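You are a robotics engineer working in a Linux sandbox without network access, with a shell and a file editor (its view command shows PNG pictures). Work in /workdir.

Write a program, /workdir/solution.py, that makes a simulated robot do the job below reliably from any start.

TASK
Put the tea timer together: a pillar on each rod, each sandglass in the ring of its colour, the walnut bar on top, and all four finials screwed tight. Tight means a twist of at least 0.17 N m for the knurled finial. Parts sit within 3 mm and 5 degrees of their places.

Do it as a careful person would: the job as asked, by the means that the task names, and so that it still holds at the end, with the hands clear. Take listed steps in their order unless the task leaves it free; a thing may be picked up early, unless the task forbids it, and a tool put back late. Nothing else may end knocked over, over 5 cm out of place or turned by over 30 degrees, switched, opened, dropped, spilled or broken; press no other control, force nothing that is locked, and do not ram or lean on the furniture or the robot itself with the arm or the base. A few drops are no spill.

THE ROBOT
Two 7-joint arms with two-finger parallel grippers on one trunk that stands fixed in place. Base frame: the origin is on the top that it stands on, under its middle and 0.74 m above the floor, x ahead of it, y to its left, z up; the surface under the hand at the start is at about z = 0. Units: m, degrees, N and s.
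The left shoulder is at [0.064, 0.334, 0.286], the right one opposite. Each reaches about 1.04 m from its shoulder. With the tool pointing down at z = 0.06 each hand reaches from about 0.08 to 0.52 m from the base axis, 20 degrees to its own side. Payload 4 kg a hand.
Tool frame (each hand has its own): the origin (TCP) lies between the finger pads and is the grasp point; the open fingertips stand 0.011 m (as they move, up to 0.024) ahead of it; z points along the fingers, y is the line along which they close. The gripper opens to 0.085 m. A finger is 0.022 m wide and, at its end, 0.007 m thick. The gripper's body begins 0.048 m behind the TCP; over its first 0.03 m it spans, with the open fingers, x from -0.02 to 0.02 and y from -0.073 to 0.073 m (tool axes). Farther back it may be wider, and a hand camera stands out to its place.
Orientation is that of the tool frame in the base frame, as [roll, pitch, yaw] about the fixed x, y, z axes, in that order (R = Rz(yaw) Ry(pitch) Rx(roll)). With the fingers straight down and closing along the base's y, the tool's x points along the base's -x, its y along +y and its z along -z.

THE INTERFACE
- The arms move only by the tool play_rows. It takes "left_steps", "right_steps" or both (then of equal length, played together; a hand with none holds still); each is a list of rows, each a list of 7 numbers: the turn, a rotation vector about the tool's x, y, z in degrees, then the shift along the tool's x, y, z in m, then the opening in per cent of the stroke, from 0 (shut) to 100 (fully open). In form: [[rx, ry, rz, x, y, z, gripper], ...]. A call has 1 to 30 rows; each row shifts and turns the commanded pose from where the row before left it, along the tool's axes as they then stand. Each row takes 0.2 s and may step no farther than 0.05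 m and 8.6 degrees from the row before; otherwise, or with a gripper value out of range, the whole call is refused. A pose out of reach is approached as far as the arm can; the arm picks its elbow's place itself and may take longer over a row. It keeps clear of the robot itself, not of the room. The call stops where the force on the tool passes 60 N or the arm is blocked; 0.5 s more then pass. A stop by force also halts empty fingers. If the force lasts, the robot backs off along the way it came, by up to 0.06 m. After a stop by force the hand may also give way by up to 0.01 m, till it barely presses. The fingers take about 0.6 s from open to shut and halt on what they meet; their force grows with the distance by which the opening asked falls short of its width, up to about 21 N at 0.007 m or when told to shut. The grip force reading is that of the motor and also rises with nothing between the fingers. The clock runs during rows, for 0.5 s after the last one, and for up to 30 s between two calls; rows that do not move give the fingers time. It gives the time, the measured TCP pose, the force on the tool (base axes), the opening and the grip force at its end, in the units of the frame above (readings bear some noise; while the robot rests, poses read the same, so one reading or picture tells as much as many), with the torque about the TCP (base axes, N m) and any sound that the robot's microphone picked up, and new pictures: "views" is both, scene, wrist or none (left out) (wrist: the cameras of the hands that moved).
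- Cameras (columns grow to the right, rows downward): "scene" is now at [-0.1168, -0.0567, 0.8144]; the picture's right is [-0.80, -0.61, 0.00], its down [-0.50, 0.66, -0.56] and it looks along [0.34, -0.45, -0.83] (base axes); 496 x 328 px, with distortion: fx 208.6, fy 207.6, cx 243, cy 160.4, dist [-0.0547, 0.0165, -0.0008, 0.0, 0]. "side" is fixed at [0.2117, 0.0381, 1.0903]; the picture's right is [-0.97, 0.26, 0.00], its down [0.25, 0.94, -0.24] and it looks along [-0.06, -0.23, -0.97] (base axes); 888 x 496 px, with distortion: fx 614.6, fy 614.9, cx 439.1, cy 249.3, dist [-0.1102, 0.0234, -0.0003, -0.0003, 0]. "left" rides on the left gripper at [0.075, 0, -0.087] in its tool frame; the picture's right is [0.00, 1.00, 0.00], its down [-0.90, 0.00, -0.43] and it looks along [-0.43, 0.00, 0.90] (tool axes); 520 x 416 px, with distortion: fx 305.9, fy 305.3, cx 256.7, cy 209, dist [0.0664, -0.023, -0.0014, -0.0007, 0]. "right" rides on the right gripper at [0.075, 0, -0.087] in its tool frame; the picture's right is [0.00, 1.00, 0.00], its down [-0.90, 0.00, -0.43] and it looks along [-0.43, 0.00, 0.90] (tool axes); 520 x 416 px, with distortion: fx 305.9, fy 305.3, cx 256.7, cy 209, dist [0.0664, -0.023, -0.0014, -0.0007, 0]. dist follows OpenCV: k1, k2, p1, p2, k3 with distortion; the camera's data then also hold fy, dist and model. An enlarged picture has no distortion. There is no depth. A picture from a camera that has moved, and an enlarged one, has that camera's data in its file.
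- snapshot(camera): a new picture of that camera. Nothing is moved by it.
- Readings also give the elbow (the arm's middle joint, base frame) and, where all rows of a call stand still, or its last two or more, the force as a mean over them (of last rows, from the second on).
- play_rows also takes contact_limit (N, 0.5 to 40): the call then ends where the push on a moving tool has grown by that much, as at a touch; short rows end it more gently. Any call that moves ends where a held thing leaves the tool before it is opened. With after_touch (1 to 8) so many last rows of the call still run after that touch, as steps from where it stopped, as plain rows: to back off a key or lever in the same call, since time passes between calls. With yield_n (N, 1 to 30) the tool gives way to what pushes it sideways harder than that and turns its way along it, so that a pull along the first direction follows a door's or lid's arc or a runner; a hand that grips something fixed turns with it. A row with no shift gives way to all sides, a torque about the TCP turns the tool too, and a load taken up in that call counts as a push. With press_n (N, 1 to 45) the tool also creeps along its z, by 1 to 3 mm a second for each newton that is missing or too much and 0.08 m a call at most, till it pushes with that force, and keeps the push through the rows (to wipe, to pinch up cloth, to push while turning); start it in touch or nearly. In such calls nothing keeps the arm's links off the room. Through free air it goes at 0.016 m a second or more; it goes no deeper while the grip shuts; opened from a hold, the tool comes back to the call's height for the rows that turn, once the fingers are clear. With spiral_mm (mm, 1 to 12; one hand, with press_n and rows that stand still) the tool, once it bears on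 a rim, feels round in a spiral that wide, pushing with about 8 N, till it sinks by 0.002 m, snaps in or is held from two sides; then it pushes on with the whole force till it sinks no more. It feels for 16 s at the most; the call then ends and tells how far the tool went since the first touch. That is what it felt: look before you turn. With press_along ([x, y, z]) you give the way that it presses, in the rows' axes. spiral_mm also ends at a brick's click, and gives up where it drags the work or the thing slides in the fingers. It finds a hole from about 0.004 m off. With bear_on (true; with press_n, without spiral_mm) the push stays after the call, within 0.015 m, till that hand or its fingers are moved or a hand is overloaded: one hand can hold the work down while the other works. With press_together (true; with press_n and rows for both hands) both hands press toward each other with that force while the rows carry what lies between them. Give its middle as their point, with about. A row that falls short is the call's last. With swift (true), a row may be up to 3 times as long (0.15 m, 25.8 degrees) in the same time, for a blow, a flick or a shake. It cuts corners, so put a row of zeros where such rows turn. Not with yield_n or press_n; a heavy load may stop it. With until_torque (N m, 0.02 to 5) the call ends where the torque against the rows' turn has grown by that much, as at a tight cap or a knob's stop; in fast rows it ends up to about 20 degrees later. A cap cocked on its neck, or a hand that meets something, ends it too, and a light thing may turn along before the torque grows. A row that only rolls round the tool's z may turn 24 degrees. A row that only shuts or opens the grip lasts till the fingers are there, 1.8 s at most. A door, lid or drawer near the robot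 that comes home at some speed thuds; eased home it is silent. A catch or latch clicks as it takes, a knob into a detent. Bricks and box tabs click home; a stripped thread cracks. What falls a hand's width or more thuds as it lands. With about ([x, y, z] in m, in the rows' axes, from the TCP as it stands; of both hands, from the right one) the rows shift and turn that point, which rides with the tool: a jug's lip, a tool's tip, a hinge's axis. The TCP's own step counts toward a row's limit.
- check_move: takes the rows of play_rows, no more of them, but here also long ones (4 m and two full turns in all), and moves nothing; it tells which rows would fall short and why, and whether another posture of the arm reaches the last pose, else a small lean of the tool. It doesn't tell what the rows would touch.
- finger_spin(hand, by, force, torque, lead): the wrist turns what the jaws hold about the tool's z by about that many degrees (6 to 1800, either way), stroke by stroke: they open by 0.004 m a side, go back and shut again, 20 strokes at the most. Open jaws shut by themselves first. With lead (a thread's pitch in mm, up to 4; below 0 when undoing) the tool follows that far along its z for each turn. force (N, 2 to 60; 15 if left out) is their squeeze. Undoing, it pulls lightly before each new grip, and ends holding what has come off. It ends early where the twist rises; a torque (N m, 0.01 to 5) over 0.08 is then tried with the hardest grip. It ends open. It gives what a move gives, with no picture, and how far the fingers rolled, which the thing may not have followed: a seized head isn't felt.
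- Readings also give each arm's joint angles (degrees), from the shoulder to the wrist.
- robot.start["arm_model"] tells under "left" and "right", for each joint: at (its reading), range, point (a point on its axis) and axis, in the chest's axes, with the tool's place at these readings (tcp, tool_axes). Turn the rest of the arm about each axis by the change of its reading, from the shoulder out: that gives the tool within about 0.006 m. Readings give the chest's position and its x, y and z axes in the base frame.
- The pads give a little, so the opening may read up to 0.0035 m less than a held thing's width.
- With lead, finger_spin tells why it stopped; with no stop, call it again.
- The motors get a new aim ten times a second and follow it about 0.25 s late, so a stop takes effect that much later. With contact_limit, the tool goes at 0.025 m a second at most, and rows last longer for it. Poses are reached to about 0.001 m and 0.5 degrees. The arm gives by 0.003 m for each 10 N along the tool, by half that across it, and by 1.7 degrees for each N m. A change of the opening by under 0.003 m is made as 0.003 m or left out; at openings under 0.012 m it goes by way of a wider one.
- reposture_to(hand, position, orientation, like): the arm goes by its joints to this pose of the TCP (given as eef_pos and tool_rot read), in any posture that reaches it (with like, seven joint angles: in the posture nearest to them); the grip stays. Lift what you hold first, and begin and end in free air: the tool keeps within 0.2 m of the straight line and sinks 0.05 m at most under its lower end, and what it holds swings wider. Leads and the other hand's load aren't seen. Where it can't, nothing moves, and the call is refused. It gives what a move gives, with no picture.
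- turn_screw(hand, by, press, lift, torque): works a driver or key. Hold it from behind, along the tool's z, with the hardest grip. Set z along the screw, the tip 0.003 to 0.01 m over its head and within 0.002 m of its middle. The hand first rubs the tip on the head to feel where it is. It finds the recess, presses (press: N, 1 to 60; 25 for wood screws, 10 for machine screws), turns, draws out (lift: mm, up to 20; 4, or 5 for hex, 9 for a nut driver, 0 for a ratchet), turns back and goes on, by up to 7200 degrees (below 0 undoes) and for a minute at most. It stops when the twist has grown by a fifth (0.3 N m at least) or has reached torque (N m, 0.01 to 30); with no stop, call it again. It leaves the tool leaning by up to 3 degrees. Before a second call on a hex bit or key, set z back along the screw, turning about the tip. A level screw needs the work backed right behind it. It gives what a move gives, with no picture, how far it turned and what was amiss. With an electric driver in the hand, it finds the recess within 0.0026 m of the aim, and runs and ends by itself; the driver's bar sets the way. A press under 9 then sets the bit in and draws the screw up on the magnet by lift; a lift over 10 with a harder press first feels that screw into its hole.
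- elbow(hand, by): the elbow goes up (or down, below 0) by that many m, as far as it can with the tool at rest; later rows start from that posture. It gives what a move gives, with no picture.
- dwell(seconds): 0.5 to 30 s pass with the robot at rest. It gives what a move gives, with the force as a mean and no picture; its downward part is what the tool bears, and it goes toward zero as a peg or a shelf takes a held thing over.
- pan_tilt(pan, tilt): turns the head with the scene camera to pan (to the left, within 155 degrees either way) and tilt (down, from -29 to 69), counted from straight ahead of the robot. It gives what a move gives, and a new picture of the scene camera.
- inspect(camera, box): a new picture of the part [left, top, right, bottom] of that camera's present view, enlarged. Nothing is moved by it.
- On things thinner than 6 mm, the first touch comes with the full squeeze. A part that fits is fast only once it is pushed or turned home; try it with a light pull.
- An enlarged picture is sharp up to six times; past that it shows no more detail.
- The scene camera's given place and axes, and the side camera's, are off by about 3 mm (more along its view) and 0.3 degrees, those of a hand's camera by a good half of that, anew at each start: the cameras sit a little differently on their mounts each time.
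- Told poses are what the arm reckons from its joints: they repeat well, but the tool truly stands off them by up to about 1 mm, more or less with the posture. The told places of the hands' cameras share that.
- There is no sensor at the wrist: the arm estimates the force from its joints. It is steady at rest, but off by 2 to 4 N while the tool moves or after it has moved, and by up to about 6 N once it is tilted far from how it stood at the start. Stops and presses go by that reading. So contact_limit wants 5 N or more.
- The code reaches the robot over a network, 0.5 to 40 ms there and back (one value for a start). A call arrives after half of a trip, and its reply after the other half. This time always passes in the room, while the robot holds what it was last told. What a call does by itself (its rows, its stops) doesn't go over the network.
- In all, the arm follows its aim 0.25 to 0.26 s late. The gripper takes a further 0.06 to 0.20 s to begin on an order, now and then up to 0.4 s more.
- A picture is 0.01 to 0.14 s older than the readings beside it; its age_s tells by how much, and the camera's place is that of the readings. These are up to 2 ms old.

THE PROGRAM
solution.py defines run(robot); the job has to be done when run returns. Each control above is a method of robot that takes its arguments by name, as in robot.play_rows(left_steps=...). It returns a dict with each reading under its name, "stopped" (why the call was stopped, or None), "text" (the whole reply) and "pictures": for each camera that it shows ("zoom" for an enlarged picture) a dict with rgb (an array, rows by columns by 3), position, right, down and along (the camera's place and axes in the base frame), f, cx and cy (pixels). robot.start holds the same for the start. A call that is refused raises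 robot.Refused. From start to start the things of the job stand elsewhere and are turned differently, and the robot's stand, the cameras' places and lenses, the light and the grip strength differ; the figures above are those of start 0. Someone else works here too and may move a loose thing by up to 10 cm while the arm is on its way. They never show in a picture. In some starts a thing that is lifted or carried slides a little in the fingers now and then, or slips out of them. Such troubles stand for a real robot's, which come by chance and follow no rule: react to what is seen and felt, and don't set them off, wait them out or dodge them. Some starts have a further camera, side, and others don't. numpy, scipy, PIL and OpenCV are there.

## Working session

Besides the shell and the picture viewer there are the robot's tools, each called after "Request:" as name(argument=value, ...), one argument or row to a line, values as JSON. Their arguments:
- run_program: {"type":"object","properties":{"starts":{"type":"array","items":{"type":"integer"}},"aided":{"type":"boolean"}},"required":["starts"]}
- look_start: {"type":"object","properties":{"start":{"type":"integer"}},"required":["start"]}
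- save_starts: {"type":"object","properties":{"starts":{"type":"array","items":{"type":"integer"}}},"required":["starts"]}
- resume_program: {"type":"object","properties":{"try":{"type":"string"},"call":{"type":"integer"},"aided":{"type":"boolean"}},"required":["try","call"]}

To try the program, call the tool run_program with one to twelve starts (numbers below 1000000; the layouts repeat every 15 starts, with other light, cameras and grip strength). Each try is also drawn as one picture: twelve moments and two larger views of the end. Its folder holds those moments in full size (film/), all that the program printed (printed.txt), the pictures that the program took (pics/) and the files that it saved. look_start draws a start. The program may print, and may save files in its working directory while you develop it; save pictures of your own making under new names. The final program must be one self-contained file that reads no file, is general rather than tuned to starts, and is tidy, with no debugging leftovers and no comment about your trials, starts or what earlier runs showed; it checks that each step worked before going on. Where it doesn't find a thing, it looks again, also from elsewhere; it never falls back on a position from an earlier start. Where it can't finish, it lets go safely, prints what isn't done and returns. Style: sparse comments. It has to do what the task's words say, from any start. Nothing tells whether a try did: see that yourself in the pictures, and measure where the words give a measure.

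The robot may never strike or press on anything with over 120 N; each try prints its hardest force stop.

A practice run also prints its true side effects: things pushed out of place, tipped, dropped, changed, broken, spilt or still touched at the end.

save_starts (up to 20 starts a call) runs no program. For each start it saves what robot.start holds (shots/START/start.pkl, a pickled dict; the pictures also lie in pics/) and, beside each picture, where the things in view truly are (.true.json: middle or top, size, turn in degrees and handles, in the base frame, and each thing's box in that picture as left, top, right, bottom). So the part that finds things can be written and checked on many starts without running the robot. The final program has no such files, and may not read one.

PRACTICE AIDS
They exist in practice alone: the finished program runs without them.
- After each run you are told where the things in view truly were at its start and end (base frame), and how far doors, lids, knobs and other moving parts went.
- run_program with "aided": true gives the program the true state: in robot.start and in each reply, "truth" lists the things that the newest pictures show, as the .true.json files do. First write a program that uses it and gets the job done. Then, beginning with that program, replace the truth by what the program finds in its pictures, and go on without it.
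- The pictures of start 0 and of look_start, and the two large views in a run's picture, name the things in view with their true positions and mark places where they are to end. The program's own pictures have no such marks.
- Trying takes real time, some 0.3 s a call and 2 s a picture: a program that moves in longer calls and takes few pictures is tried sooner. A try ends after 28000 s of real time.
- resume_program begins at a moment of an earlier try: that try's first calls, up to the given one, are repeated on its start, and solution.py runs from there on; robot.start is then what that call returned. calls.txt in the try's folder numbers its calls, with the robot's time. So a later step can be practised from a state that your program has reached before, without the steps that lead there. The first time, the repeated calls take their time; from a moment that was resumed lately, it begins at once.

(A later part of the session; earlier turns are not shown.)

```bash
cd /workdir && cat src/a_base.py && cat src/f_eyes.py
```

```text
"""Assembles the tea timer: pillars, sandglasses, top bar and finials, by sight and touch."""
from contextlib import suppress
from dataclasses import dataclass, replace
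from functools import cache
from itertools import combinations, islice

import cv2
import numpy as np
from scipy import ndimage
from scipy.optimize import linear_sum_assignment
from scipy.spatial import KDTree
from scipy.spatial.transform import Rotation

UP = np.array([0.0, 0.0, 1.0])

# The parts' measures in m. A part's frame lies in the middle of its foot, with z along its axis.
SLAB = (0.230, 0.080, 0.024)
RODS = (-0.090, -0.030, 0.030, 0.090)
ROD_TIP = 0.134
RINGS = {"green": -0.060, "yellow": 0.0, "red": 0.060}
RING_RADIUS, RING_BORE, SEAT_DEPTH = 0.0204, 0.0153, 0.006
HOLDER = (0.240, 0.060, 0.032)
SOCKETS, SOCKET_FLOOR = (-0.087, -0.029, 0.029, 0.087), 0.012
BAR, BAR_HOLE, BAR_REST = (0.222, 0.044, 0.013), 0.00375, 0.014
WIDTH = {"pillar": 0.016, "glass": 0.028, "bar": BAR[1], "finial": 0.0252}
HEIGHT = {"pillar": 0.086, "glass": 0.095, "bar": BAR[2], "finial": 0.026}
CAP, BEVEL, BULB, DRUM, BORE = 0.015, 0.0014, 0.0122, 0.013, 0.0036
KNOB = [(0.0053, 0.0157), (0.0075, 0.0206), (0.003, 0.026)]
TILTS = {kind: np.radians(tilts) for kind, tilts in
         {"pillar": [0, 90], "glass": [0, 90], "finial": [0, 90, 122], "bar": [0]}.items()}
BAR_SEAT = SLAB[2] + HEIGHT["pillar"]
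FINIAL_SEAT = BAR_SEAT + BAR[2]
THREAD_START, PITCH = 0.1285, 0.001

STROKE, FINGER = 0.085, 0.007
TORQUES = (0.22, 0.18, 0.12)
CARRY_LEVEL, SEATED, UPRIGHT = 0.158, 0.0015, 0.97


class Trouble(Exception):
    """A step did not work out; the suspect is a part that may not be as it was taken to be."""

    def __init__(self, text, suspect=None):
        super().__init__(text)
        self.suspect = suspect


def unit(v):
    return v / np.maximum(np.linalg.norm(v, axis=-1, keepdims=True), 1e-12)


def wrap(angle, period=2 * np.pi):
    return (angle + period / 2) % period - period / 2


def ramp(value, low, high):
    return np.clip((value - low) / (high - low), 0, 1)


def turn(axis, angle):
    """Rotation matrices about x, y or z (0, 1, 2) for any array of angles."""
    angle = np.asarray(angle, float)
    i, j = (axis + 1) % 3, (axis + 2) % 3
    rot = np.zeros(angle.shape + (3, 3))
    rot[..., axis, axis] = 1
    rot[..., i, i] = rot[..., j, j] = np.cos(angle)
    rot[..., j, i] = np.sin(angle)
    rot[..., i, j] = -np.sin(angle)
    return rot


def spokes(count):
    """Level directions all around, and the directions across them."""
    angles = np.linspace(0, 2 * np.pi, count, endpoint=False)
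    return turn(2, angles)[:, :, 0], turn(2, angles)[:, :, 1]


def frame(origin=(0, 0, 0), rot=np.eye(3)):
    origin = np.asarray(origin, float)
    pose = np.zeros(np.broadcast_shapes(origin.shape[:-1], rot.shape[:-2]) + (4, 4))
    pose[..., :3, :3], pose[..., :3, 3], pose[..., 3, 3] = rot, origin, 1
    return pose


def inverse(pose):
    rot = np.swapaxes(pose[..., :3, :3], -1, -2)
    return frame(-(rot @ pose[..., :3, 3:])[..., 0], rot)


def apply(pose, points):
    return np.asarray(points, float) @ np.swapaxes(pose[..., :3, :3], -1, -2) + (
        pose[..., None, :3, 3] if np.ndim(points) > 1 else pose[..., :3, 3])


def shifted(pose, by):
    return frame(pose[..., :3, 3] + by, pose[..., :3, :3])


def nudge(step):
    """The pose change for a shift and a rotation vector."""
    return frame(step[:3], Rotation.from_rotvec(step[3:6]).as_matrix())


def strayed(pose, other, by):
    return np.linalg.norm(pose[:3, 3] - other[:3, 3]) > by or np.abs(pose - other)[:3, :3].max() > 15 * by


def heading(pose):
    return np.arctan2(pose[1, 0], pose[0, 0])


def tool_axes(yaw, lean=0.0):
    """Fingers down, the camera's side toward yaw, and the wrist leaning that way by lean."""
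    return turn(2, yaw) @ turn(1, lean) @ turn(0, np.pi)


def fingertips(gap):
    """How far the fingertips stand ahead of the TCP."""
    return -0.0327 + 0.0571 * np.sqrt(1 - (gap / 0.1142 - 0.085) ** 2)


@dataclass(eq=False)
class Thing:
    kind: str
    pose: np.ndarray
    colour: str = ""
    score: float = 0.0
    seen: float = 0.0
    support: "Thing | None" = None

    @property
    def at(self):
        return self.pose[:3, 3]

    @property
    def middle(self):
        return self.at + self.pose[:3, 2] * HEIGHT.get(self.kind, 0) / 2

    @property
    def upright(self):
        return self.pose[2, 2] > UPRIGHT

    @property
    def name(self):
        return {"glass": self.colour + " sandglass", "bar": "walnut bar"}.get(self.kind, self.kind)


# ---------------------------------------------------------------- keeping track of things

WANTED = {("base", ""): 1, ("holder", ""): 1, ("bar", ""): 1, **{("glass", hue): 1 for hue in RINGS},
          ("pillar", ""): 4, ("finial", ""): 4}
PASS_MARK = {"base": 0.6, "holder": 0.52, "bar": 0.58, "glass": 0.4, "finial": 0.45, "pillar": 0.3}
KEEP_MARK = {"bar": 0.35, "glass": 0.24, "finial": 0.28}
HELD_MARK = {"bar": 0.45, "glass": 0.24, "finial": 0.36, "pillar": 0.2}
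SLIDE = {"bar": 0.013, "glass": 0.025, "finial": 0.013, "pillar": 0.03}
FALLEN_MARK, CLOSE = 0.4, 0.5
CELL = 0.01
CELLS = grid((-0.5, -0.9), (1.0, 0.9), CELL)


def standing(kind):
    """The usual ways in which a thing rests at the origin."""
    return {"bar": [frame(BAR_REST * UP), frame()], "base": []}.get(kind, [frame()])


def lying(kind):
    return frame((-HEIGHT[kind] / 2, 0, WIDTH[kind] / 2), turn(1, np.pi / 2))


def settled(thing, solids):
    """The thing with the small errors taken out that its resting on something rules out; None if it rests on nothing."""
    axis, tilts = thing.pose[:3, 2], TILTS[thing.kind]
    if axis[2] < 0 and (thing.kind in ("pillar", "bar") or thing.kind == "glass" and axis[2] < -0.5):
        axis = -axis
    off = np.abs(tilts - np.arccos(min(axis[2], 1)))
    if off.min() < 0.004 / np.abs(marrow(thing.kind)[0]).max():
        axis = (turn(2, np.arctan2(axis[1], axis[0])) @ turn(1, tilts[off.argmin()]))[:, 2]
    across = unit(np.cross(axis, thing.pose[:3, 0]))
    pose = frame(thing.middle - HEIGHT[thing.kind] / 2 * axis, np.stack([np.cross(across, axis), across, axis], 1))
    skin = apply(pose, edges_of(thing.kind, thing.colour, False)[1][:, 0])
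    gaps = np.min([skin[:, 2]] + [solid_distance(solid, skin) for solid in solids], 0)
    drop = gaps[skin[:, 2] < skin[:, 2].min() + 0.0015].min()
    return replace(thing, pose=shifted(pose, -drop * (abs(drop) < 0.004) * UP)) if gaps.min() < 0.004 else None


def refit(view, thing, solids, reach):
    """A resting thing fitted anew, free to move as it could on what it rests on."""
    is_long = thing.kind in ("base", "holder", "bar") or not thing.upright
    tilt = 0.02 * (thing.kind == "pillar" and thing.support is not None)
    return fit(view, thing, solids, (reach, reach, 0, tilt, tilt, 10 * reach * is_long), reach)


def in_fingers(view, thing, tool, solids):
    """A held thing fitted anew, free to slide and to swing between the pads."""
    pads = frame(apply(tool, 0.01 * UP), turn(2, np.arctan2(tool[1, 1], tool[0, 1]) - np.pi / 2))
    spread = (0.002, 0.0005, 0.003, 0.01, 0.05, 0.01 * (thing.kind == "bar" or not thing.upright))
    seeds = [pads @ frame(-drop * UP, turn(1, tilt)) @ inverse(pads) @ thing.pose
             for tilt in (0, -0.09, 0.09, -0.2, 0.2) for drop in np.arange(-0.004, SLIDE[thing.kind], 0.004)]
    near = fit(view, thing, solids, spread, 0.002, pads)
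    far = max((fit(view, replace(thing, pose=seed), solids, spread, 0.004, pads) for seed in seeds), key=lambda far: far.score)
    return far if far.score > near.score + 0.04 / max(far.seen, 0.3) else near


def convincing(thing, share):
    mark = PASS_MARK[thing.kind] + 0.1 * (not thing.upright) - 0.17 * (thing.colour == "walnut")
    return thing.seen > share and thing.score > mark


def disc(radius):
    return np.linalg.norm(grid([-radius] * 2, [radius + CELL / 2] * 2, CELL), axis=-1) < radius + 0.003


class Ground:
    """What a run of views shows of the table: where it is bare, and what else stands on it."""

    def __init__(self, space):
        self.space, self.votes = space, np.zeros(CELLS.shape[:2])
        self.reset()

    def reset(self):
        self.views = []
        self.seen, self.bare, self.studied = np.zeros((3,) + CELLS.shape[:2], bool)

    def read(self, view):
        seen = view.sees(CELLS, self.space.solids())
        return seen, seen & (sample(view.tinted("table"), view.project(CELLS)) > 0.5)

    def vote(self, view):
        seen, bare = self.read(view)
        self.votes += 2 * bare - seen

    def add(self, view):
        seen, bare = self.read(view)
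        self.views.append(view)
        self.seen |= seen
        self.bare |= bare
        self.studied |= ndimage.binary_erosion(seen & (np.linalg.norm(CELLS - view.eye, axis=-1) < CLOSE), disc(0.02))

    def outline(self):
        """The corners, as cell numbers, of the hull around the large bare stretches that the work stands by."""
        labels = ndimage.label(ndimage.binary_opening(self.votes > 0, disc(0.02)))[0]
        fixtures = [thing.at for thing in self.space.things if thing.kind not in WIDTH]
        if fixtures:
            beside = np.any([np.linalg.norm(CELLS - at, axis=-1) < 0.13 for at in fixtures + [0]], 0)
            labels *= np.isin(labels, labels[beside])
        sizes = np.bincount(labels.ravel(), labels.ravel() > 0)
        cells = np.argwhere(sizes[labels] > max(0.08 * sizes.max(), 1))
        return cv2.convexHull(np.int32(cells if len(cells) else [(0, 0)]))[:, 0]

    def table(self):
        return cv2.fillConvexPoly(np.zeros(self.votes.shape, np.uint8), self.outline()[:, ::-1].copy(), 1) > 0

    def depth(self, thing):
        """How far the thing is within the table's outline."""
        return cv2.pointPolygonTest(self.outline(), ((thing.middle - CELLS[0, 0])[:2] / CELL).tolist(), True) * CELL

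    def edges(self):
        """The table's long edges with other things seen beyond them: the way out, and how far it is."""
        outline, edges = self.outline(), []
        corners = cv2.approxPolyDP(outline, 2, True)[:, 0]
        for a, b in zip(corners, np.roll(corners, -1, axis=0)):
            out = unit((b - a)[::-1] * [1, -1])
            beyond = ndimage.map_coordinates(self.votes, (np.linspace(a, b, 20) + 4 * out).T, order=0)
            if np.linalg.norm(b - a) * CELL > 0.25 and (beyond < 0).mean() > 0.4:
                edges.append((*out, (outline @ out).max() * CELL + CELLS[0, 0, :2] @ out))
        return np.reshape(edges, (-1, 3))

    def room(self):
        """Each cell's distance from the known things and the robot's feet."""
        return np.min([solid_distance(solid, CELLS + 0.015 * UP) for solid in self.space.solids() + self.space.feet], 0)

    def clutter(self):
        """Points in whatever stands on the table besides the known things."""
        taken = self.seen & ~self.bare & ndimage.binary_erosion(self.table(), disc(0.02)) & (self.room() > 0.025)
        feet = CELLS[ndimage.binary_opening(taken, np.ones((2, 2)))]
        points = feet[:, None] + np.arange(0.01, 0.24, 0.015)[:, None] * UP
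        clear = np.any([view.sees(points) & (sample(view.tinted("table"), view.project(points)) > 0.5)
                        for view in self.views], 0)
        return points[np.cumsum(clear, 1) == 0]

    def clearings(self, thing, near, count):
        """Poses for the thing on bare spots, the nearest first; one that is not upright may also be laid down."""
        radius = 0.12 if thing.kind == "bar" else 0.04 if thing.upright else 0.06
        free = ndimage.binary_erosion(self.bare & self.table(), disc(radius)) & (self.room() > radius + 0.015)
        spots = CELLS[::4, ::4][free[::4, ::4]]
        spots = spots[np.argsort(np.linalg.norm(spots - near, axis=1))[:2 * count:2]]
        poses = [shifted(rest.pose, BAR_REST * UP) for rest in self.space.things if (rest.kind, thing.kind) == ("rest", "bar")]
        for i, spot in enumerate(spots):
            poses.append(frame(spot, turn(2, heading(thing.pose))))
            if not thing.upright and thing.kind != "bar":
                poses.append(frame(spot, turn(2, 2.4 * i)) @ lying(thing.kind))
        return poses

    def riddle(self, near):
        """The spot most likely to hold a missing thing; it then counts as studied."""
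        open_cells = ndimage.binary_dilation(self.table(), disc(0.06), mask=~self.seen)
        open_cells &= ~self.studied & (self.room() > 0.005)
        promise = ndimage.gaussian_filter(open_cells * np.where(self.bare, 0.05, 1.0 + self.seen), 2.2) * open_cells
        promise = np.minimum(promise, 0.8) * np.exp(-np.linalg.norm(CELLS - near, axis=-1) / 0.2)
        spot = CELLS[np.unravel_index(promise.argmax(), promise.shape)]
        self.studied |= np.linalg.norm(CELLS - spot, axis=-1) < 0.04
        return spot


class Eyes:
    """Takes pictures, and keeps the list of things true to them."""

    def __init__(self, drive):
        self.drive, self.space = drive, drive.space
        pictures = drive.reading["pictures"]
        self.gains = {camera: [balance(picture["rgb"])] for camera, picture in pictures.items()}
        self.corrections = {camera: np.eye(4) for camera in pictures}
        self.lenses = {arm: View(pictures[arm.name], None, None) for arm in self.space.arms}
        for arm, lens in self.lenses.items():
            lens.pose = inverse(drive.tool(arm)) @ lens.pose
        self.ground, self.leads, self.unsure = Ground(self.space), [], set()

    def view(self, camera, picture):
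        drive, balls, solids = self.drive, [MAST[:-1] if camera == "scene" else MAST], list(TRUNK_SOLIDS)
        for arm in self.space.arms:
            if arm.name == camera:
                balls += [arm.column, drive.balls(arm)[:10]]
                solids += hand_solids(drive.tool(arm), drive.gap(arm))
            else:
                balls += [arm.column, drive.balls(arm)]
        return View(picture, np.concatenate(balls), solids, np.median(self.gains[camera], 0), self.corrections[camera])

    def snapshot(self, camera):
        picture = self.drive.call("snapshot", camera=camera)["pictures"][camera]
        self.gains[camera].append(balance(picture["rgb"]))
        return self.view(camera, picture)

    def close_up(self, arm, balls):
        """An enlarged picture by the hand's camera of some balls, given in the tool frame."""
        lens = self.lenses[arm]
        pixels = lens.project(balls[:, :3])
        radii = lens.focal[0] * balls[:, 3:] / np.linalg.norm(balls[:, :3] - lens.eye, axis=1, keepdims=True)
        corners = np.clip([(pixels - radii).min(0), (pixels + radii).max(0)], 0, lens.size)
        reply = self.drive.call("inspect", camera=arm.name, box=np.int32(corners).ravel().tolist())
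        return self.view(arm.name, reply["pictures"]["zoom"])

    def panorama(self, zoom=2.8):
        """The head camera's view, pieced together from enlarged parts."""
        whole = self.drive.call("snapshot", camera="scene")["pictures"]["scene"]
        size = np.array(whole["rgb"].shape[1::-1])
        focal, centre = zoom * whole["f"], zoom * np.array([whole["cx"], whole["cy"]])
        rgb = np.zeros((*np.int32(zoom * size[::-1]), 3), np.uint8)
        for share in np.ndindex(3, 3):
            corner = np.array(share) / 2 * (size - size / zoom)
            part = self.drive.call("inspect", camera="scene", box=np.int32([*corner, *corner + size / zoom]).tolist())
            part = part["pictures"]["zoom"]
            scale = focal / part["f"]
            onto = np.c_[scale * np.eye(2), centre - scale * np.array([part["cx"], part["cy"]])]
            cv2.warpAffine(part["rgb"], onto, rgb.shape[1::-1], rgb, borderMode=cv2.BORDER_TRANSPARENT)
        return self.view("scene", {**part, "rgb": rgb, "f": focal, "cx": centre[0], "cy": centre[1]})

    def look_at(self, point, eyes=()):
        """A view of the point by a free hand's camera, from a place away from the given ones."""
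        drive = self.drive
        options = [(stop.cost + np.linalg.norm(drive.miss(arm, stop.poses[0])), arm, stop.poses)
                   for arm in self.space.arms if arm not in drive.held
                   for stop in self.space.lookouts(arm, point, self.lenses[arm].pose)
                   if all(np.linalg.norm((stop.poses[0] @ self.lenses[arm].pose)[:3, 3] - eye) > 0.15 for eye in eyes)]
        for _, arm, poses in sorted(options, key=lambda option: option[0])[:4]:
            with suppress(Blocked):
                drive.travel(arm, poses)
                return self.snapshot(arm.name)
        return None

    def known(self, kind, colour=""):
        return [thing for thing in self.space.things if thing.kind == kind and colour in ("", thing.colour)]

    def missing(self):
        return [key for key, count in WANTED.items() if len(self.known(*key)) < count]

    def move(self, thing, pose):
        for rider in self.space.things:
            if rider.support is thing:
                rider.pose = pose @ inverse(thing.pose) @ rider.pose
        thing.pose = pose

    def finds(self, view, kind, colour, near, within, besides=None):
        """Things of a kind that the view shows besides the known ones; doubtful ones are noted as leads."""
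        others = [thing for thing in self.space.things if besides is None or besides not in (thing, thing.support)]
        solids = [solid for thing in others for solid in solids_of(thing)]
        rivals = [thing for thing in others if thing.kind not in ("holder", "rest")]
        for seeds in self.seeds(view, kind, colour, near, within, solids):
            fits = [refit(view, seed, solids, 0.008 if kind in ("base", "holder", "bar") else 0.005) for seed in seeds]
            for thing in sorted(fits, key=lambda thing: -thing.score):
                is_new = all(np.hypot(*(thing.middle - other.middle)[:2]) > 0.018 for other in rivals)
                if is_new and convincing(thing, 0.5) and (thing.support or self.stands_free(view, thing, solids)):
                    rivals.append(thing)
                    if self.is_plain(view, thing):
                        yield thing
                    elif self.ground.depth(thing) > 0.015:
                        self.leads.append((thing.score, thing.middle))

    def is_plain(self, view, thing):
        """Whether one view is enough to be sure of a find; one far from the base, or that may have fallen, takes several."""
        if thing.kind in WIDTH and self.drive.mishap is not None:
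            return thing.support and np.linalg.norm(thing.middle - view.eye) < CLOSE
        is_at_hand = thing.kind == "base" or any(np.linalg.norm(thing.at - base.at) < CLOSE for base in self.known("base"))
        return is_at_hand and thing.upright and (thing.support or thing.kind != "pillar")

    def seeds(self, view, kind, colour, near, within, solids):
        """Lists of rough poses worth fitting."""
        if kind == "base":
            yield spot_base(view, near, within, solids)
        for holder in self.known("holder") if kind == "pillar" else []:
            pillars = [Thing(kind, holder.pose @ frame((x, 0, SOCKET_FLOOR)), support=holder) for x in SOCKETS]
            yield [pillar for pillar in pillars if np.abs(pillar.at - near).max() < within]
        yield [seed for pose in standing(kind) for seed in spot(view, Thing(kind, pose, colour), near, within, solids, 6)]
        if kind in ("pillar", "glass", "finial"):
            yield spot(view, Thing(kind, lying(kind), colour), near, within, solids, 6)

    def stands_free(self, view, thing, solids):
        """Whether the thing is on the table and clear of the solids, with mostly bare table around it."""
        if thing.kind in WIDTH and Space.thing_gap(balls_of(thing), solids) < -0.004:
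            return False
        reach = np.linalg.norm(solids_of(thing)[0][1][:2]) + 0.02 + 0.04 * (not thing.upright)
        points = thing.middle * [1, 1, 0] + reach * spokes(36)[0]
        points = points[view.sees(points, solids + solids_of(thing))]
        is_bare = sample(view.tinted("table"), view.project(points)) > 0.5
        return self.ground.depth(thing) > -0.02 and is_bare.sum() > 0.55 * len(points)

    def track(self, view, thing):
        """Brings a thing's place up to date; tells whether the view shows it."""
        is_close = np.linalg.norm(thing.middle - view.eye) < CLOSE
        near, far = [refit(view, thing, self.space.solids([thing]), reach) for reach in (0.003, 0.009)]
        found = far if far.score > near.score + 0.03 else near
        if not convincing(found, 0.06 if thing.kind == "base" else 0.25):
            is_faint = near.seen > 0.25 and near.score > KEEP_MARK.get(thing.kind, 1)
            found = next(self.finds(view, thing.kind, thing.colour, thing.at, 0.13, thing), near if is_faint else None)
        if found and (is_close or np.linalg.norm(found.middle - thing.middle) > 0.02):
            self.move(thing, found.pose)
            thing.support = found.support
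        return found is not None

    def shows(self, view, thing):
        """Whether the view shows the thing where it is thought to be."""
        found = fit(view, thing, self.space.solids([thing]), (0.001, 0.001, 0.002, 0.02, 0.02, 0), 0.003)
        return convincing(found, 0.25) and not strayed(found.pose, shifted(thing.pose, -0.002 * UP), 0.0045)

    def review(self, view):
        """Tracks the loose things that the view shows from close by, or that are not yet sure."""
        held = [thing for thing, _ in self.drive.held.values()]
        for thing in list(self.space.things):
            is_loose = thing.kind != "rest" and thing not in held and getattr(thing.support, "kind", "") != "base"
            if is_loose and (thing in self.unsure or np.linalg.norm(thing.middle - view.eye) < CLOSE):
                if rated(view, thing, self.space.solids([thing])).seen > 0.6 and self.track(view, thing):
                    self.unsure.discard(thing)

    def take_in(self, view):
        """Tracks the known things, adds missing ones and maps the ground."""
        self.review(view)
        self.ground.vote(view)
        for (kind, colour), count in WANTED.items():
            lacking = count - len(self.known(kind, colour))
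            for thing in islice(self.finds(view, kind, colour, CELLS.mean((0, 1)), 0.8), lacking):
                self.space.things.append(thing)
                if kind == "bar" and thing.at[2] > BAR_REST / 2 and not self.known("rest"):
                    self.space.things.append(Thing("rest", shifted(thing.pose, -thing.at[2] * UP)))
        self.ground.add(view)
        self.update_space()

    def update_space(self):
        around = [(*thing.middle, 0.13 if thing.upright else min(self.ground.depth(thing), 0.2)) for thing in self.space.things]
        self.space.fence(np.reshape(around, (-1, 4)), self.ground.edges())
        self.space.clutter = KDTree(self.ground.clutter())

    def search(self):
        """Looks with every camera, then from elsewhere for as long as something is missing."""
        self.ground.reset()
        self.unsure, mishap, visited = set(self.space.things), self.drive.mishap, []
        if "side" in self.gains:
            self.take_in(self.snapshot("side"))
        self.take_in(self.panorama())
        for arm in self.space.arms:
            self.take_in(self.snapshot(arm.name))
        for pan in (-60, 0, 60):
            if not self.known("base"):
                self.drive.call("pan_tilt", pan=pan, tilt=60)
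                self.take_in(self.panorama())
        near = np.mean([thing.at for thing in self.space.things] or [CELLS.mean((0, 1))], 0)
        if mishap is not None:
            near = mishap
            self.leads += [(0.42, near)] + [(0.33, thing.at) for thing in self.space.things if thing.kind not in WIDTH]
        for attempt in range(14):
            if not self.missing():
                break
            leads = [(score - 0.7 * np.linalg.norm(spot - near), spot) for score, spot in self.leads
                     if all(np.linalg.norm(spot - other) > 0.06 for other in visited)]
            leads = [lead for lead in leads if lead[0] > 0.15 - 0.05 * attempt]
            spot = max(leads, key=lambda lead: lead[0])[1] if leads else self.ground.riddle(near)
            visited += [spot] * bool(leads)
            self.rummage(spot, 4 if leads or attempt > 7 else 1)
        self.leads, self.drive.mishap = [], mishap if self.missing() else None

    def rummage(self, spot, looks):
        """Looks at a spot from several sides for missing things, however they lie."""
        views = []
        while self.missing() and len(views) < looks:
            view = self.look_at(spot, [view.eye for view in views])
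            if view:
                views.append(view)
                self.take_in(view)
            if len(views) > 2 if view else len(views) == 2:
                for kind, colour in self.missing():
                    self.piece_together(views, Thing(kind, frame(), colour), spot)
            if not view:
                return

    def piece_together(self, views, wanted, spot):
        """Adds the wanted part if the views agree on it, and it rests on something and is not a known one."""
        solids = self.space.solids()
        twins = [solid for thing in self.known(wanted.kind) for solid in solids_of(thing)]
        found = unearth(views, wanted, spot, solids) if wanted.kind in WIDTH else []
        for thing in sorted(found, key=lambda thing: -thing.score):
            thing = thing.score > FALLEN_MARK + 0.1 * (thing.kind == "bar") and thing.seen > 0.3 and settled(thing, solids)
            if thing and self.ground.depth(thing) > 0.02 - 0.1 * (thing.score - 0.2) and Space.thing_gap(balls_of(thing), twins) > -0.004:
                self.space.things.append(thing)
                self.update_space()
                return

    def calibrate(self, arm, base):
        """Finds how a hand's camera truly sits, from views of the base with the wrist rolled three ways."""
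        points = np.concatenate([grid((-0.06, -0.06), (0.07, 0.07), 0.03).reshape(-1, 3) + z * UP for z in (0.21, 0.25)])
        poses = self.space.rolls(arm, base.at + points, np.radians(np.linspace(-100, 100, 9)))
        costs = self.space.pose_cost(arm, poses, STROKE, self.space.solids()) + 12 * np.linalg.norm(points - 0.2 * UP, axis=1)
        if not np.isfinite(costs.min()):
            return
        poses, views = poses[costs.argmin()], []
        self.drive.travel(arm, poses)
        for leg in (poses[:1], poses[1:5], poses[5:]):
            self.drive.follow(arm, leg)
            views.append(self.snapshot(arm.name))
            self.take_in(views[-1])

        def placed(view, step):
            return replace(base, pose=view.pose @ inverse(nudge(step[6:])) @ inverse(view.pose) @ base.pose @ nudge(step))

        spread = [0.005, 0.005, 0, 0, 0, 0.02] + [0.002] * 3 + [0.004] * 3
        step = adjust(views, placed, self.space.solids([base]), spread, 0.007)
        self.corrections[arm.name] = self.corrections[arm.name] @ nudge(step[6:])
        self.move(base, base.pose @ nudge(step))

    def gauge(self, arm):
        """Measures how the held thing has tilted or slid in the fingers; tells whether it is seen there."""
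        thing, tool = self.drive.held[arm][0], self.drive.tool(arm)
        balls = np.concatenate([balls_of(thing) + [0, 0, -drop, 0.008] for drop in (0, SLIDE[thing.kind])])
        found = in_fingers(self.close_up(arm, moved_balls(inverse(tool), balls)), thing, tool, self.space.solids([thing]))
        is_held = found.seen > 0.2 and found.score > HELD_MARK[thing.kind]
        if is_held:
            self.drive.held[arm], thing.pose = (thing, inverse(tool) @ found.pose), found.pose
        return is_held
```

```bash
cd /workdir && cat src/g_job.py
```

```text
# ---------------------------------------------------------------- the job

@dataclass(eq=False)
class Slot:
    """A part's place on the base, and how far above it the part first meets its rod or ring."""
    kind: str
    colour: str
    seat: tuple
    mouth: float
    thing: Thing | None = None
    done: bool = False

    @property
    def name(self):
        return Thing(self.kind, None, self.colour).name


def tool_for(kind, pose, grasp, near):
    """Of the tool poses that go with a thing's pose and a grasp, the nearest to the given one."""
    tools = Space.spins(kind, pose) @ inverse(grasp)
    return tools[np.abs(tools - near).sum((1, 2)).argmin()]


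class Job:
    def __init__(self, robot):
        self.space = Space([Arm(name, robot.start) for name in ("left", "right")], robot.start)
        self.drive = Driver(robot, self.space)
        self.eyes = Eyes(self.drive)
        self.base = None
        self.slots = [Slot("pillar", "", (x, 0, SLAB[2]), ROD_TIP - SLAB[2]) for x in RODS]
        self.slots += [Slot("glass", hue, (x, 0, SLAB[2] - SEAT_DEPTH), SEAT_DEPTH) for hue, x in RINGS.items()]
        self.slots += [Slot("bar", "", (0, 0, BAR_SEAT), ROD_TIP - BAR_SEAT)]
        self.slots += [Slot("finial", "", (x, 0, THREAD_START), ROD_TIP - THREAD_START) for x in RODS]

    def assemble(self):
        self.eyes.search()
        if not self.eyes.known("base"):
            raise Trouble("the base was not found")
        self.base = self.eyes.known("base")[0]
        for arm in self.space.arms:
            with suppress(Blocked):
                self.eyes.calibrate(arm, self.base)
        trouble, setbacks = None, 0
        for _ in range(90):
            try:
                if trouble:
                    self.recover(trouble)
                    trouble = None
                if not self.advance():
                    return
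            except Trouble as error:
                trouble, setbacks = error, setbacks + 1
                if setbacks > 20:
                    raise

    def advance(self):
        """Does the next step; tells whether there was one."""
        self.adopt()
        pending = [slot for slot in self.slots if not slot.done]
        slots = [slot for slot in pending if slot.kind == pending[0].kind]
        if not slots:
            return False
        for slot in slots:
            if slot.thing:
                self.screw(slot)
                return True
        if len(self.loose(slots[0].kind)) < len(slots):
            self.eyes.search()
            if self.adopt():
                return True
        if slots[0].kind == "bar":
            self.check_glasses()
        loose = self.loose(slots[0].kind)
        if not loose:
            raise Trouble(f"no {slots[0].name} was found")
        self.move_one(loose, slots)
        return True

    def move_one(self, loose, slots):
        """Brings one of the parts nearer to its slot, a fallen one first, making room for it if need be."""
        fallen = [thing for thing in loose if not thing.upright][:1]
        first = (fallen or loose)[0]
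        choice = self.choose(fallen or loose, slots)
        if not choice and self.shove(first, surely=True):
            return
        choice = choice or self.set_aside(first) or fallen and self.choose(loose, slots)
        if not choice:
            if self.shove(first, surely=False):
                return
            raise Trouble(f"no way was found to bring a {first.name} to its place", first)
        thing, plan, slot, spot = choice
        if self.take(thing, plan):
            self.put(plan.arm, slot, spot)
            self.space.refused.clear()

    def loose(self, kind):
        return [thing for thing in self.eyes.known(kind) if thing.support is not self.base]

    def seat(self, slot, thing):
        thing.pose, thing.support = self.goal(slot), self.base
        slot.thing, slot.done = thing, slot.kind != "finial"

    def adopt(self):
        """Counts loose parts that are seen in their places as put there; tells whether there were any."""
        pairs = [(slot, thing) for slot in self.slots if not slot.thing for thing in self.loose(slot.kind)
                 if thing.colour == slot.colour and thing.upright and np.linalg.norm(thing.at - self.goal(slot)[:3, 3]) < 0.003]
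        for pair in pairs:
            self.seat(*pair)
        self.base.colour = "" if self.loose("bar") or not self.eyes.known("bar") else "walnut"
        return bool(pairs)

    def goal(self, slot):
        return self.base.pose @ frame(slot.seat)

    def choose(self, loose, slots):
        """The part to move next and the way to do it, with its slot or else a spot to take it from again; or None."""
        plans = {}
        for thing in loose:
            fitting = [slot for slot in slots if slot.colour == thing.colour]
            ways = self.space.transfers(thing, [self.goal(slot) for slot in fitting])
            plans.update({(thing, slot): way for slot, way in zip(fitting, ways)})
        costs = np.array([[getattr(plans.get((thing, slot), Transfer), "cost", 50) for slot in slots] for thing in loose])
        pairs = [(loose[i], slots[j]) for i, j in zip(*linear_sum_assignment(costs))]
        options = [(plans[pair].cost, pair[0], plans[pair], pair[1], None) for pair in pairs if plans.get(pair)]
        limit = min([option[0] for option in options], default=np.inf) - 2
        for thing, slot in plans if limit > 2 else []:
            if (thing, slot) in pairs or thing.colour:
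                options += self.relays(thing, self.goal(slot), limit)
        return min(options, key=lambda option: option[0])[1:] if options else None

    def relays(self, thing, goal, limit):
        """The ways to bring a thing to a bare spot from which it can go to the goal, or where it is more upright."""
        spots = self.eyes.ground.clearings(thing, (thing.at + goal[:3, 3]) / 2, 20)
        options = []
        for spot, first in zip(spots, self.space.transfers(thing, spots, limit)):
            if first and first.cost < limit:
                second = self.space.transfers(replace(thing, pose=spot), [goal], limit - first.cost)[0]
                onward = second.cost if second else 12 if spot[2, 2] > thing.pose[2, 2] + 0.3 else 30
                if first.cost + onward < limit and (second or not thing.upright):
                    limit = first.cost + onward
                    options.append((limit + 2, thing, first, None, spot))
        return options

    def set_aside(self, thing):
        """A sandglass that stands close by the thing, with a way to bring it to a spot farther off; or None."""
        gaps = {glass: ball_distance(balls_of(glass), balls_of(thing)) for glass in self.loose("glass") if glass is not thing}
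        for glass in sorted(gaps, key=gaps.get):
            if glass.upright and gaps[glass] < 0.09:
                spots = [spot for spot in self.eyes.ground.clearings(glass, glass.at, 20)
                         if np.linalg.norm(spot[:3, 3] - thing.middle) > 0.18]
                options = [(plan, spot) for plan, spot in zip(self.space.transfers(glass, spots), spots) if plan]
                if options:
                    plan, spot = min(options, key=lambda option: option[0].cost)
                    return glass, plan, None, spot
        return None

    def shove(self, thing, surely):
        """Pushes a hemmed-in part to where it can surely be gripped, or else has more room; tells whether it did."""
        drive, space, pose = self.drive, self.space, thing.pose
        best, limit, would_topple = None, np.inf, thing.upright and thing.kind in ("pillar", "glass")
        for arm, stop, way in [] if would_topple else sorted(space.shoves(thing), key=lambda shove: shove[1].cost):
            thing.pose = shifted(pose, way)
            if stop.cost < limit and self.eyes.ground.depth(thing) > 0.04:
                regrip = space.transfers(thing, [thing.pose], min(20, limit - stop.cost))[0]
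                room = space.thing_gap(balls_of(thing)[:, None], space.solids([thing]) + space.feet).clip(max=0.06).mean()
                hope = np.inf if surely else 40 - 150 * room - 50 * np.linalg.norm(way)
                cost = stop.cost + (regrip.cost if regrip else hope)
                if cost < limit:
                    best, limit = (arm, stop, way), cost
        thing.pose = pose
        if best:
            arm, stop, way = best
            drive.grip(arm, 0)
            self.approach(arm, stop)
            drive.glide(arm, stop.poses[1:3])
            drive.follow(arm, stop.poses[3:], 0.005, touch=9)
            drive.follow(arm, [shifted(drive.aim[arm], -0.005 * unit(way))])
            space.refused.append((arm, stop.poses[0]))
            thing.pose = shifted(pose, way)
            drive.lose(thing)
            self.take_stock()
        return best is not None

    def approach(self, arm, stop):
        """Goes to the top of a stop's way; a way that the arm cannot take is not planned again."""
        try:
            self.drive.travel(arm, stop.poses)
            if not self.drive.can_follow(arm, stop.poses[1:]):
                raise Blocked(f"the {arm.name} arm cannot go down there")
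        except Blocked:
            self.space.refused.append((arm, stop.poses[0]))
            raise

    def take(self, thing, plan):
        """Picks the thing up; tells whether it was where the plan had it."""
        drive, eyes, arm, poses = self.drive, self.eyes, plan.arm, plan.pick.poses
        drive.grip(arm, open_gap(thing.kind))
        self.approach(arm, plan.pick)
        view = eyes.snapshot(arm.name)
        eyes.review(view)
        if not eyes.track(view, thing):
            self.space.refused.append((arm, poses[0]))
            self.doubt(thing, view)
            return False
        tool = tool_for(thing.kind, thing.pose, plan.grasp, poses[-1])
        if strayed(tool, poses[-1], 0.004):
            return False
        drive.glide(arm, shifted(poses[1:-1], tool[:3, 3] - poses[-1, :3, 3]))
        is_there = eyes.track(eyes.snapshot(arm.name), thing)
        closer = tool_for(thing.kind, thing.pose, plan.grasp, tool)
        if not is_there or strayed(closer, tool, 0.003):
            if not is_there:
                self.space.refused.append((arm, poses[0]))
            drive.follow(arm, poses[-2::-1])
            return False
        for _ in range(2):
            if drive.follow(arm, [closer], 0.005, touch=8):
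                break
        if np.linalg.norm(drive.miss(arm, closer)) > 0.003:
            self.space.refused.append((arm, poses[0]))
            raise Trouble(f"something was in the way to the {thing.name}", thing)
        drive.settle(arm, closer, 0.0006)
        drive.grip(arm, 0)
        drive.check_width(arm, thing.kind, thing)
        grasp = inverse(drive.tool(arm)) @ closer @ plan.grasp
        grasp[1, 3], thing.support = 0.0, None
        drive.held[arm] = thing, grasp
        if not drive.follow(arm, shifted(poses[-2::-1], closer[:3, 3] - poses[-1, :3, 3])):
            raise Trouble(f"the {thing.name} would not come up")
        if not eyes.gauge(arm, eyes.snapshot(arm.name)):
            raise Trouble(f"the {thing.name} does not sit in the fingers as it should", thing)
        return True

    def doubt(self, thing, view):
        """Looks for a thing from elsewhere; one that is not there is struck off and searched for."""
        other = self.eyes.look_at(thing.middle, [view.eye])
        if not (other and self.eyes.track(other, thing)):
            self.drive.lose(thing)
            self.eyes.search()

    def sight_base(self, arm):
        """Measures the base from the hand, stepping aside if the load hides it."""
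        drive, eyes, here = self.drive, self.eyes, self.drive.aim[arm]
        if drive.held[arm][0].kind != "bar" and eyes.track(eyes.snapshot(arm.name), self.base):
            return
        asides = shifted(here, np.outer([-0.09, 0.09], here[:3, 1]))
        costs = self.space.pose_cost(arm, asides[:, None], drive.gap(arm), self.space.solids([drive.held[arm][0]]))
        for aside in asides[np.argsort(costs)[:np.isfinite(costs).sum()]]:
            drive.travel(arm, np.array([aside, here]))
            is_seen = eyes.track(eyes.snapshot(arm.name), self.base)
            drive.follow(arm, [here])
            if is_seen:
                return
        raise Trouble("the base is not where it was")

    def bring(self, arm, slot, spot):
        """Carries the held thing over its slot or spot; returns the way down and a function for the tool's last pose."""
        drive, thing = self.drive, self.drive.held[arm][0]

        def goal():
            return self.goal(slot) if slot else spot

        def end():
            return tool_for(thing.kind, goal(), drive.held[arm][1], stop.poses[-1])

        for _ in range(4):
            stop = self.space.place(arm, thing, drive.held[arm][1], goal())
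            if np.isfinite(stop.cost):
                with suppress(Blocked):
                    self.approach(arm, stop)
                    if slot:
                        self.sight_base(arm)
                    self.eyes.gauge(arm, self.eyes.snapshot(arm.name))
                    if not strayed(end(), stop.poses[-1], 0.006):
                        return stop.poses, end
        raise Trouble(f"the {thing.name} could not be brought over its place")

    def put(self, arm, slot, spot=None):
        """Sets the held thing into its slot, or else down on the spot."""
        drive, thing = self.drive, self.drive.held[arm][0]
        poses, end = self.bring(arm, slot, spot)
        self.insert(arm, end, slot.mouth if slot else 0.0)
        drive.release(arm, open_gap(thing.kind))
        if slot:
            self.seat(slot, thing)
        else:
            thing.pose = spot
        drive.follow(arm, shifted(poses[-2::-1], -drive.miss(arm, poses[-1]) * [1, 1, 0]))
        view = self.eyes.snapshot(arm.name)
        if slot:
            self.confirm([slot], view)
        elif not self.eyes.track(view, thing):
            self.doubt(thing, view)

    def insert(self, arm, end, mouth):
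        """Lowers the held thing until it rests with the tool at end(), measuring anew before each attempt."""
        drive, eyes, thing = self.drive, self.eyes, self.drive.held[arm][0]
        for attempt in range(4):
            over = shifted(end(), (mouth + 0.005) * UP)
            drive.glide(arm, [over])
            view = eyes.snapshot(arm.name)
            eyes.gauge(arm, view)
            if mouth and thing.kind != "bar":
                eyes.track(view, self.base)
            if strayed(shifted(end(), (mouth + 0.005) * UP), over, 0.006):
                continue
            seat = end()
            drive.glide(arm, [shifted(seat, (mouth + 0.003) * UP)])
            trim = drive.settle(arm, shifted(seat, (mouth + 0.003) * UP)) * [1, 1, 0]
            if self.lower(arm, shifted(seat, trim)) < (SEATED if mouth else 0.004 * (1 + attempt)):
                return
            if attempt and mouth:
                drive.feel_in(arm)
                if self.lower(arm, shifted(seat, -drive.miss(arm, seat) * [1, 1, 0])) < SEATED:
                    return
        raise Trouble(f"the {thing.name} would not go into its place", thing)

    def lower(self, arm, seat):
        """Goes down by touch; returns how far above the seat it ended."""
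        left = np.inf
        for _ in range(3):
            self.drive.follow(arm, [shifted(seat, -0.005 * UP)], 0.003, touch=6)
            before, left = left, -self.drive.miss(arm, seat)[2]
            if left < SEATED or before - left < 0.001:
                break
        return left

    def confirm(self, slots, view=None):
        """Checks in pictures that the parts are in their places; those that are not are struck off."""
        eyes, tried = self.eyes, []
        while slots and len(tried) < 3:
            view = view or eyes.look_at(np.mean([slot.thing.middle for slot in slots], 0), tried)
            if not view:
                break
            eyes.track(view, self.base)
            slots, tried, view = [slot for slot in slots if not eyes.shows(view, slot.thing)], tried + [view.eye], None
        for slot in slots:
            self.drive.lose(slot.thing)
            slot.thing, slot.done = None, False
        if slots:
            raise Trouble(f"the {slots[0].name} is not in its place")

    def check_glasses(self):
        """The sandglasses can be knocked over until the bar is on."""
        if not self.base.colour:
            self.confirm([slot for slot in self.slots if slot.kind == "glass" and slot.done])

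    def screw(self, slot):
        """Runs a finial down its rod, one stroke of the wrist at a time, and tightens it."""
        drive, finial = self.drive, slot.thing
        arm, stop, stroke = min(((arm, *self.space.wrenches(arm, finial)) for arm in self.space.arms),
                                key=lambda option: option[1].cost + np.linalg.norm(drive.miss(option[0], option[1].poses[0])))
        if not np.isfinite(stop.cost):
            raise Trouble("no hand can turn the finial")
        drive.grip(arm, open_gap("finial"))
        planned = finial.at
        self.approach(arm, stop)
        if not self.eyes.track(self.eyes.snapshot(arm.name), self.base):
            raise Trouble("the base is not where it was")
        if np.linalg.norm(finial.at - planned) > 0.004:
            return
        pose = shifted(stop.poses[-1], finial.at - planned)
        drive.glide(arm, [pose])
        drive.settle(arm, pose)
        pose = shifted(drive.aim[arm], (FINIAL_SEAT - finial.at[2]) * UP)
        while (thread := finial.at[2] - FINIAL_SEAT) > 0.0001:
            drive.wind(arm, shifted(pose, thread * UP), stroke)
            finial.pose = shifted(finial.pose, -min(PITCH * stroke / (2 * np.pi), thread) * UP)
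        self.tighten(arm, pose, stroke)
        drive.follow(arm, [shifted(drive.aim[arm], 0.05 * UP)])
        slot.done = True

    def tighten(self, arm, pose, stroke):
        """Twists until the torque is felt, then as far as the pads hold. Weak ones bite better with their tips on the bar."""
        drive = self.drive
        for torque in TORQUES:
            is_tight = any(drive.twist(arm, pose, stroke, torque) for _ in range(int(7 / stroke) + 1))
            for _ in range(1 if is_tight else 2):
                drive.wind(arm, pose, stroke, 0.0035 * (not is_tight or drive.squeeze.get(arm, 0) < 33))
            if is_tight:
                return
        raise Trouble("a finial does not get tight")

    def let_go(self):
        """Sets down whatever is held and takes the hands up out of the things."""
        drive = self.drive
        for arm in self.space.arms:
            if arm not in drive.held and drive.opening[arm] == 0:
                drive.grip(arm, drive.gap(arm) + 0.012)
            drive.rise(arm)
        for arm, (thing, _) in list(drive.held.items()):
            for spot in self.eyes.ground.clearings(thing, thing.at, 20):
                if arm in drive.held:
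                    with suppress(Trouble):
                        self.put(arm, None, spot)
            if arm in drive.held:
                raise Trouble(f"the {thing.name} could not be set down")

    def take_stock(self):
        self.let_go()
        self.eyes.search()
        self.adopt()
        self.check_glasses()

    def recover(self, trouble):
        self.let_go()
        if trouble.suspect in self.space.things and not self.drive.held:
            self.drive.lose(trouble.suspect)
        if self.drive.mishap is not None or not isinstance(trouble, Blocked):
            self.take_stock()

    def undone(self):
        return [slot.name for slot in self.slots if not slot.done]


def run(robot):
    job = Job(robot)
    try:
        job.assemble()
    except Trouble as trouble:
        print("Stopped:", trouble)
    finally:
        with suppress(Trouble):
            job.let_go()
    print("Not done: " + ", ".join(job.undone()) if job.undone() else "The tea timer is put together.")
```

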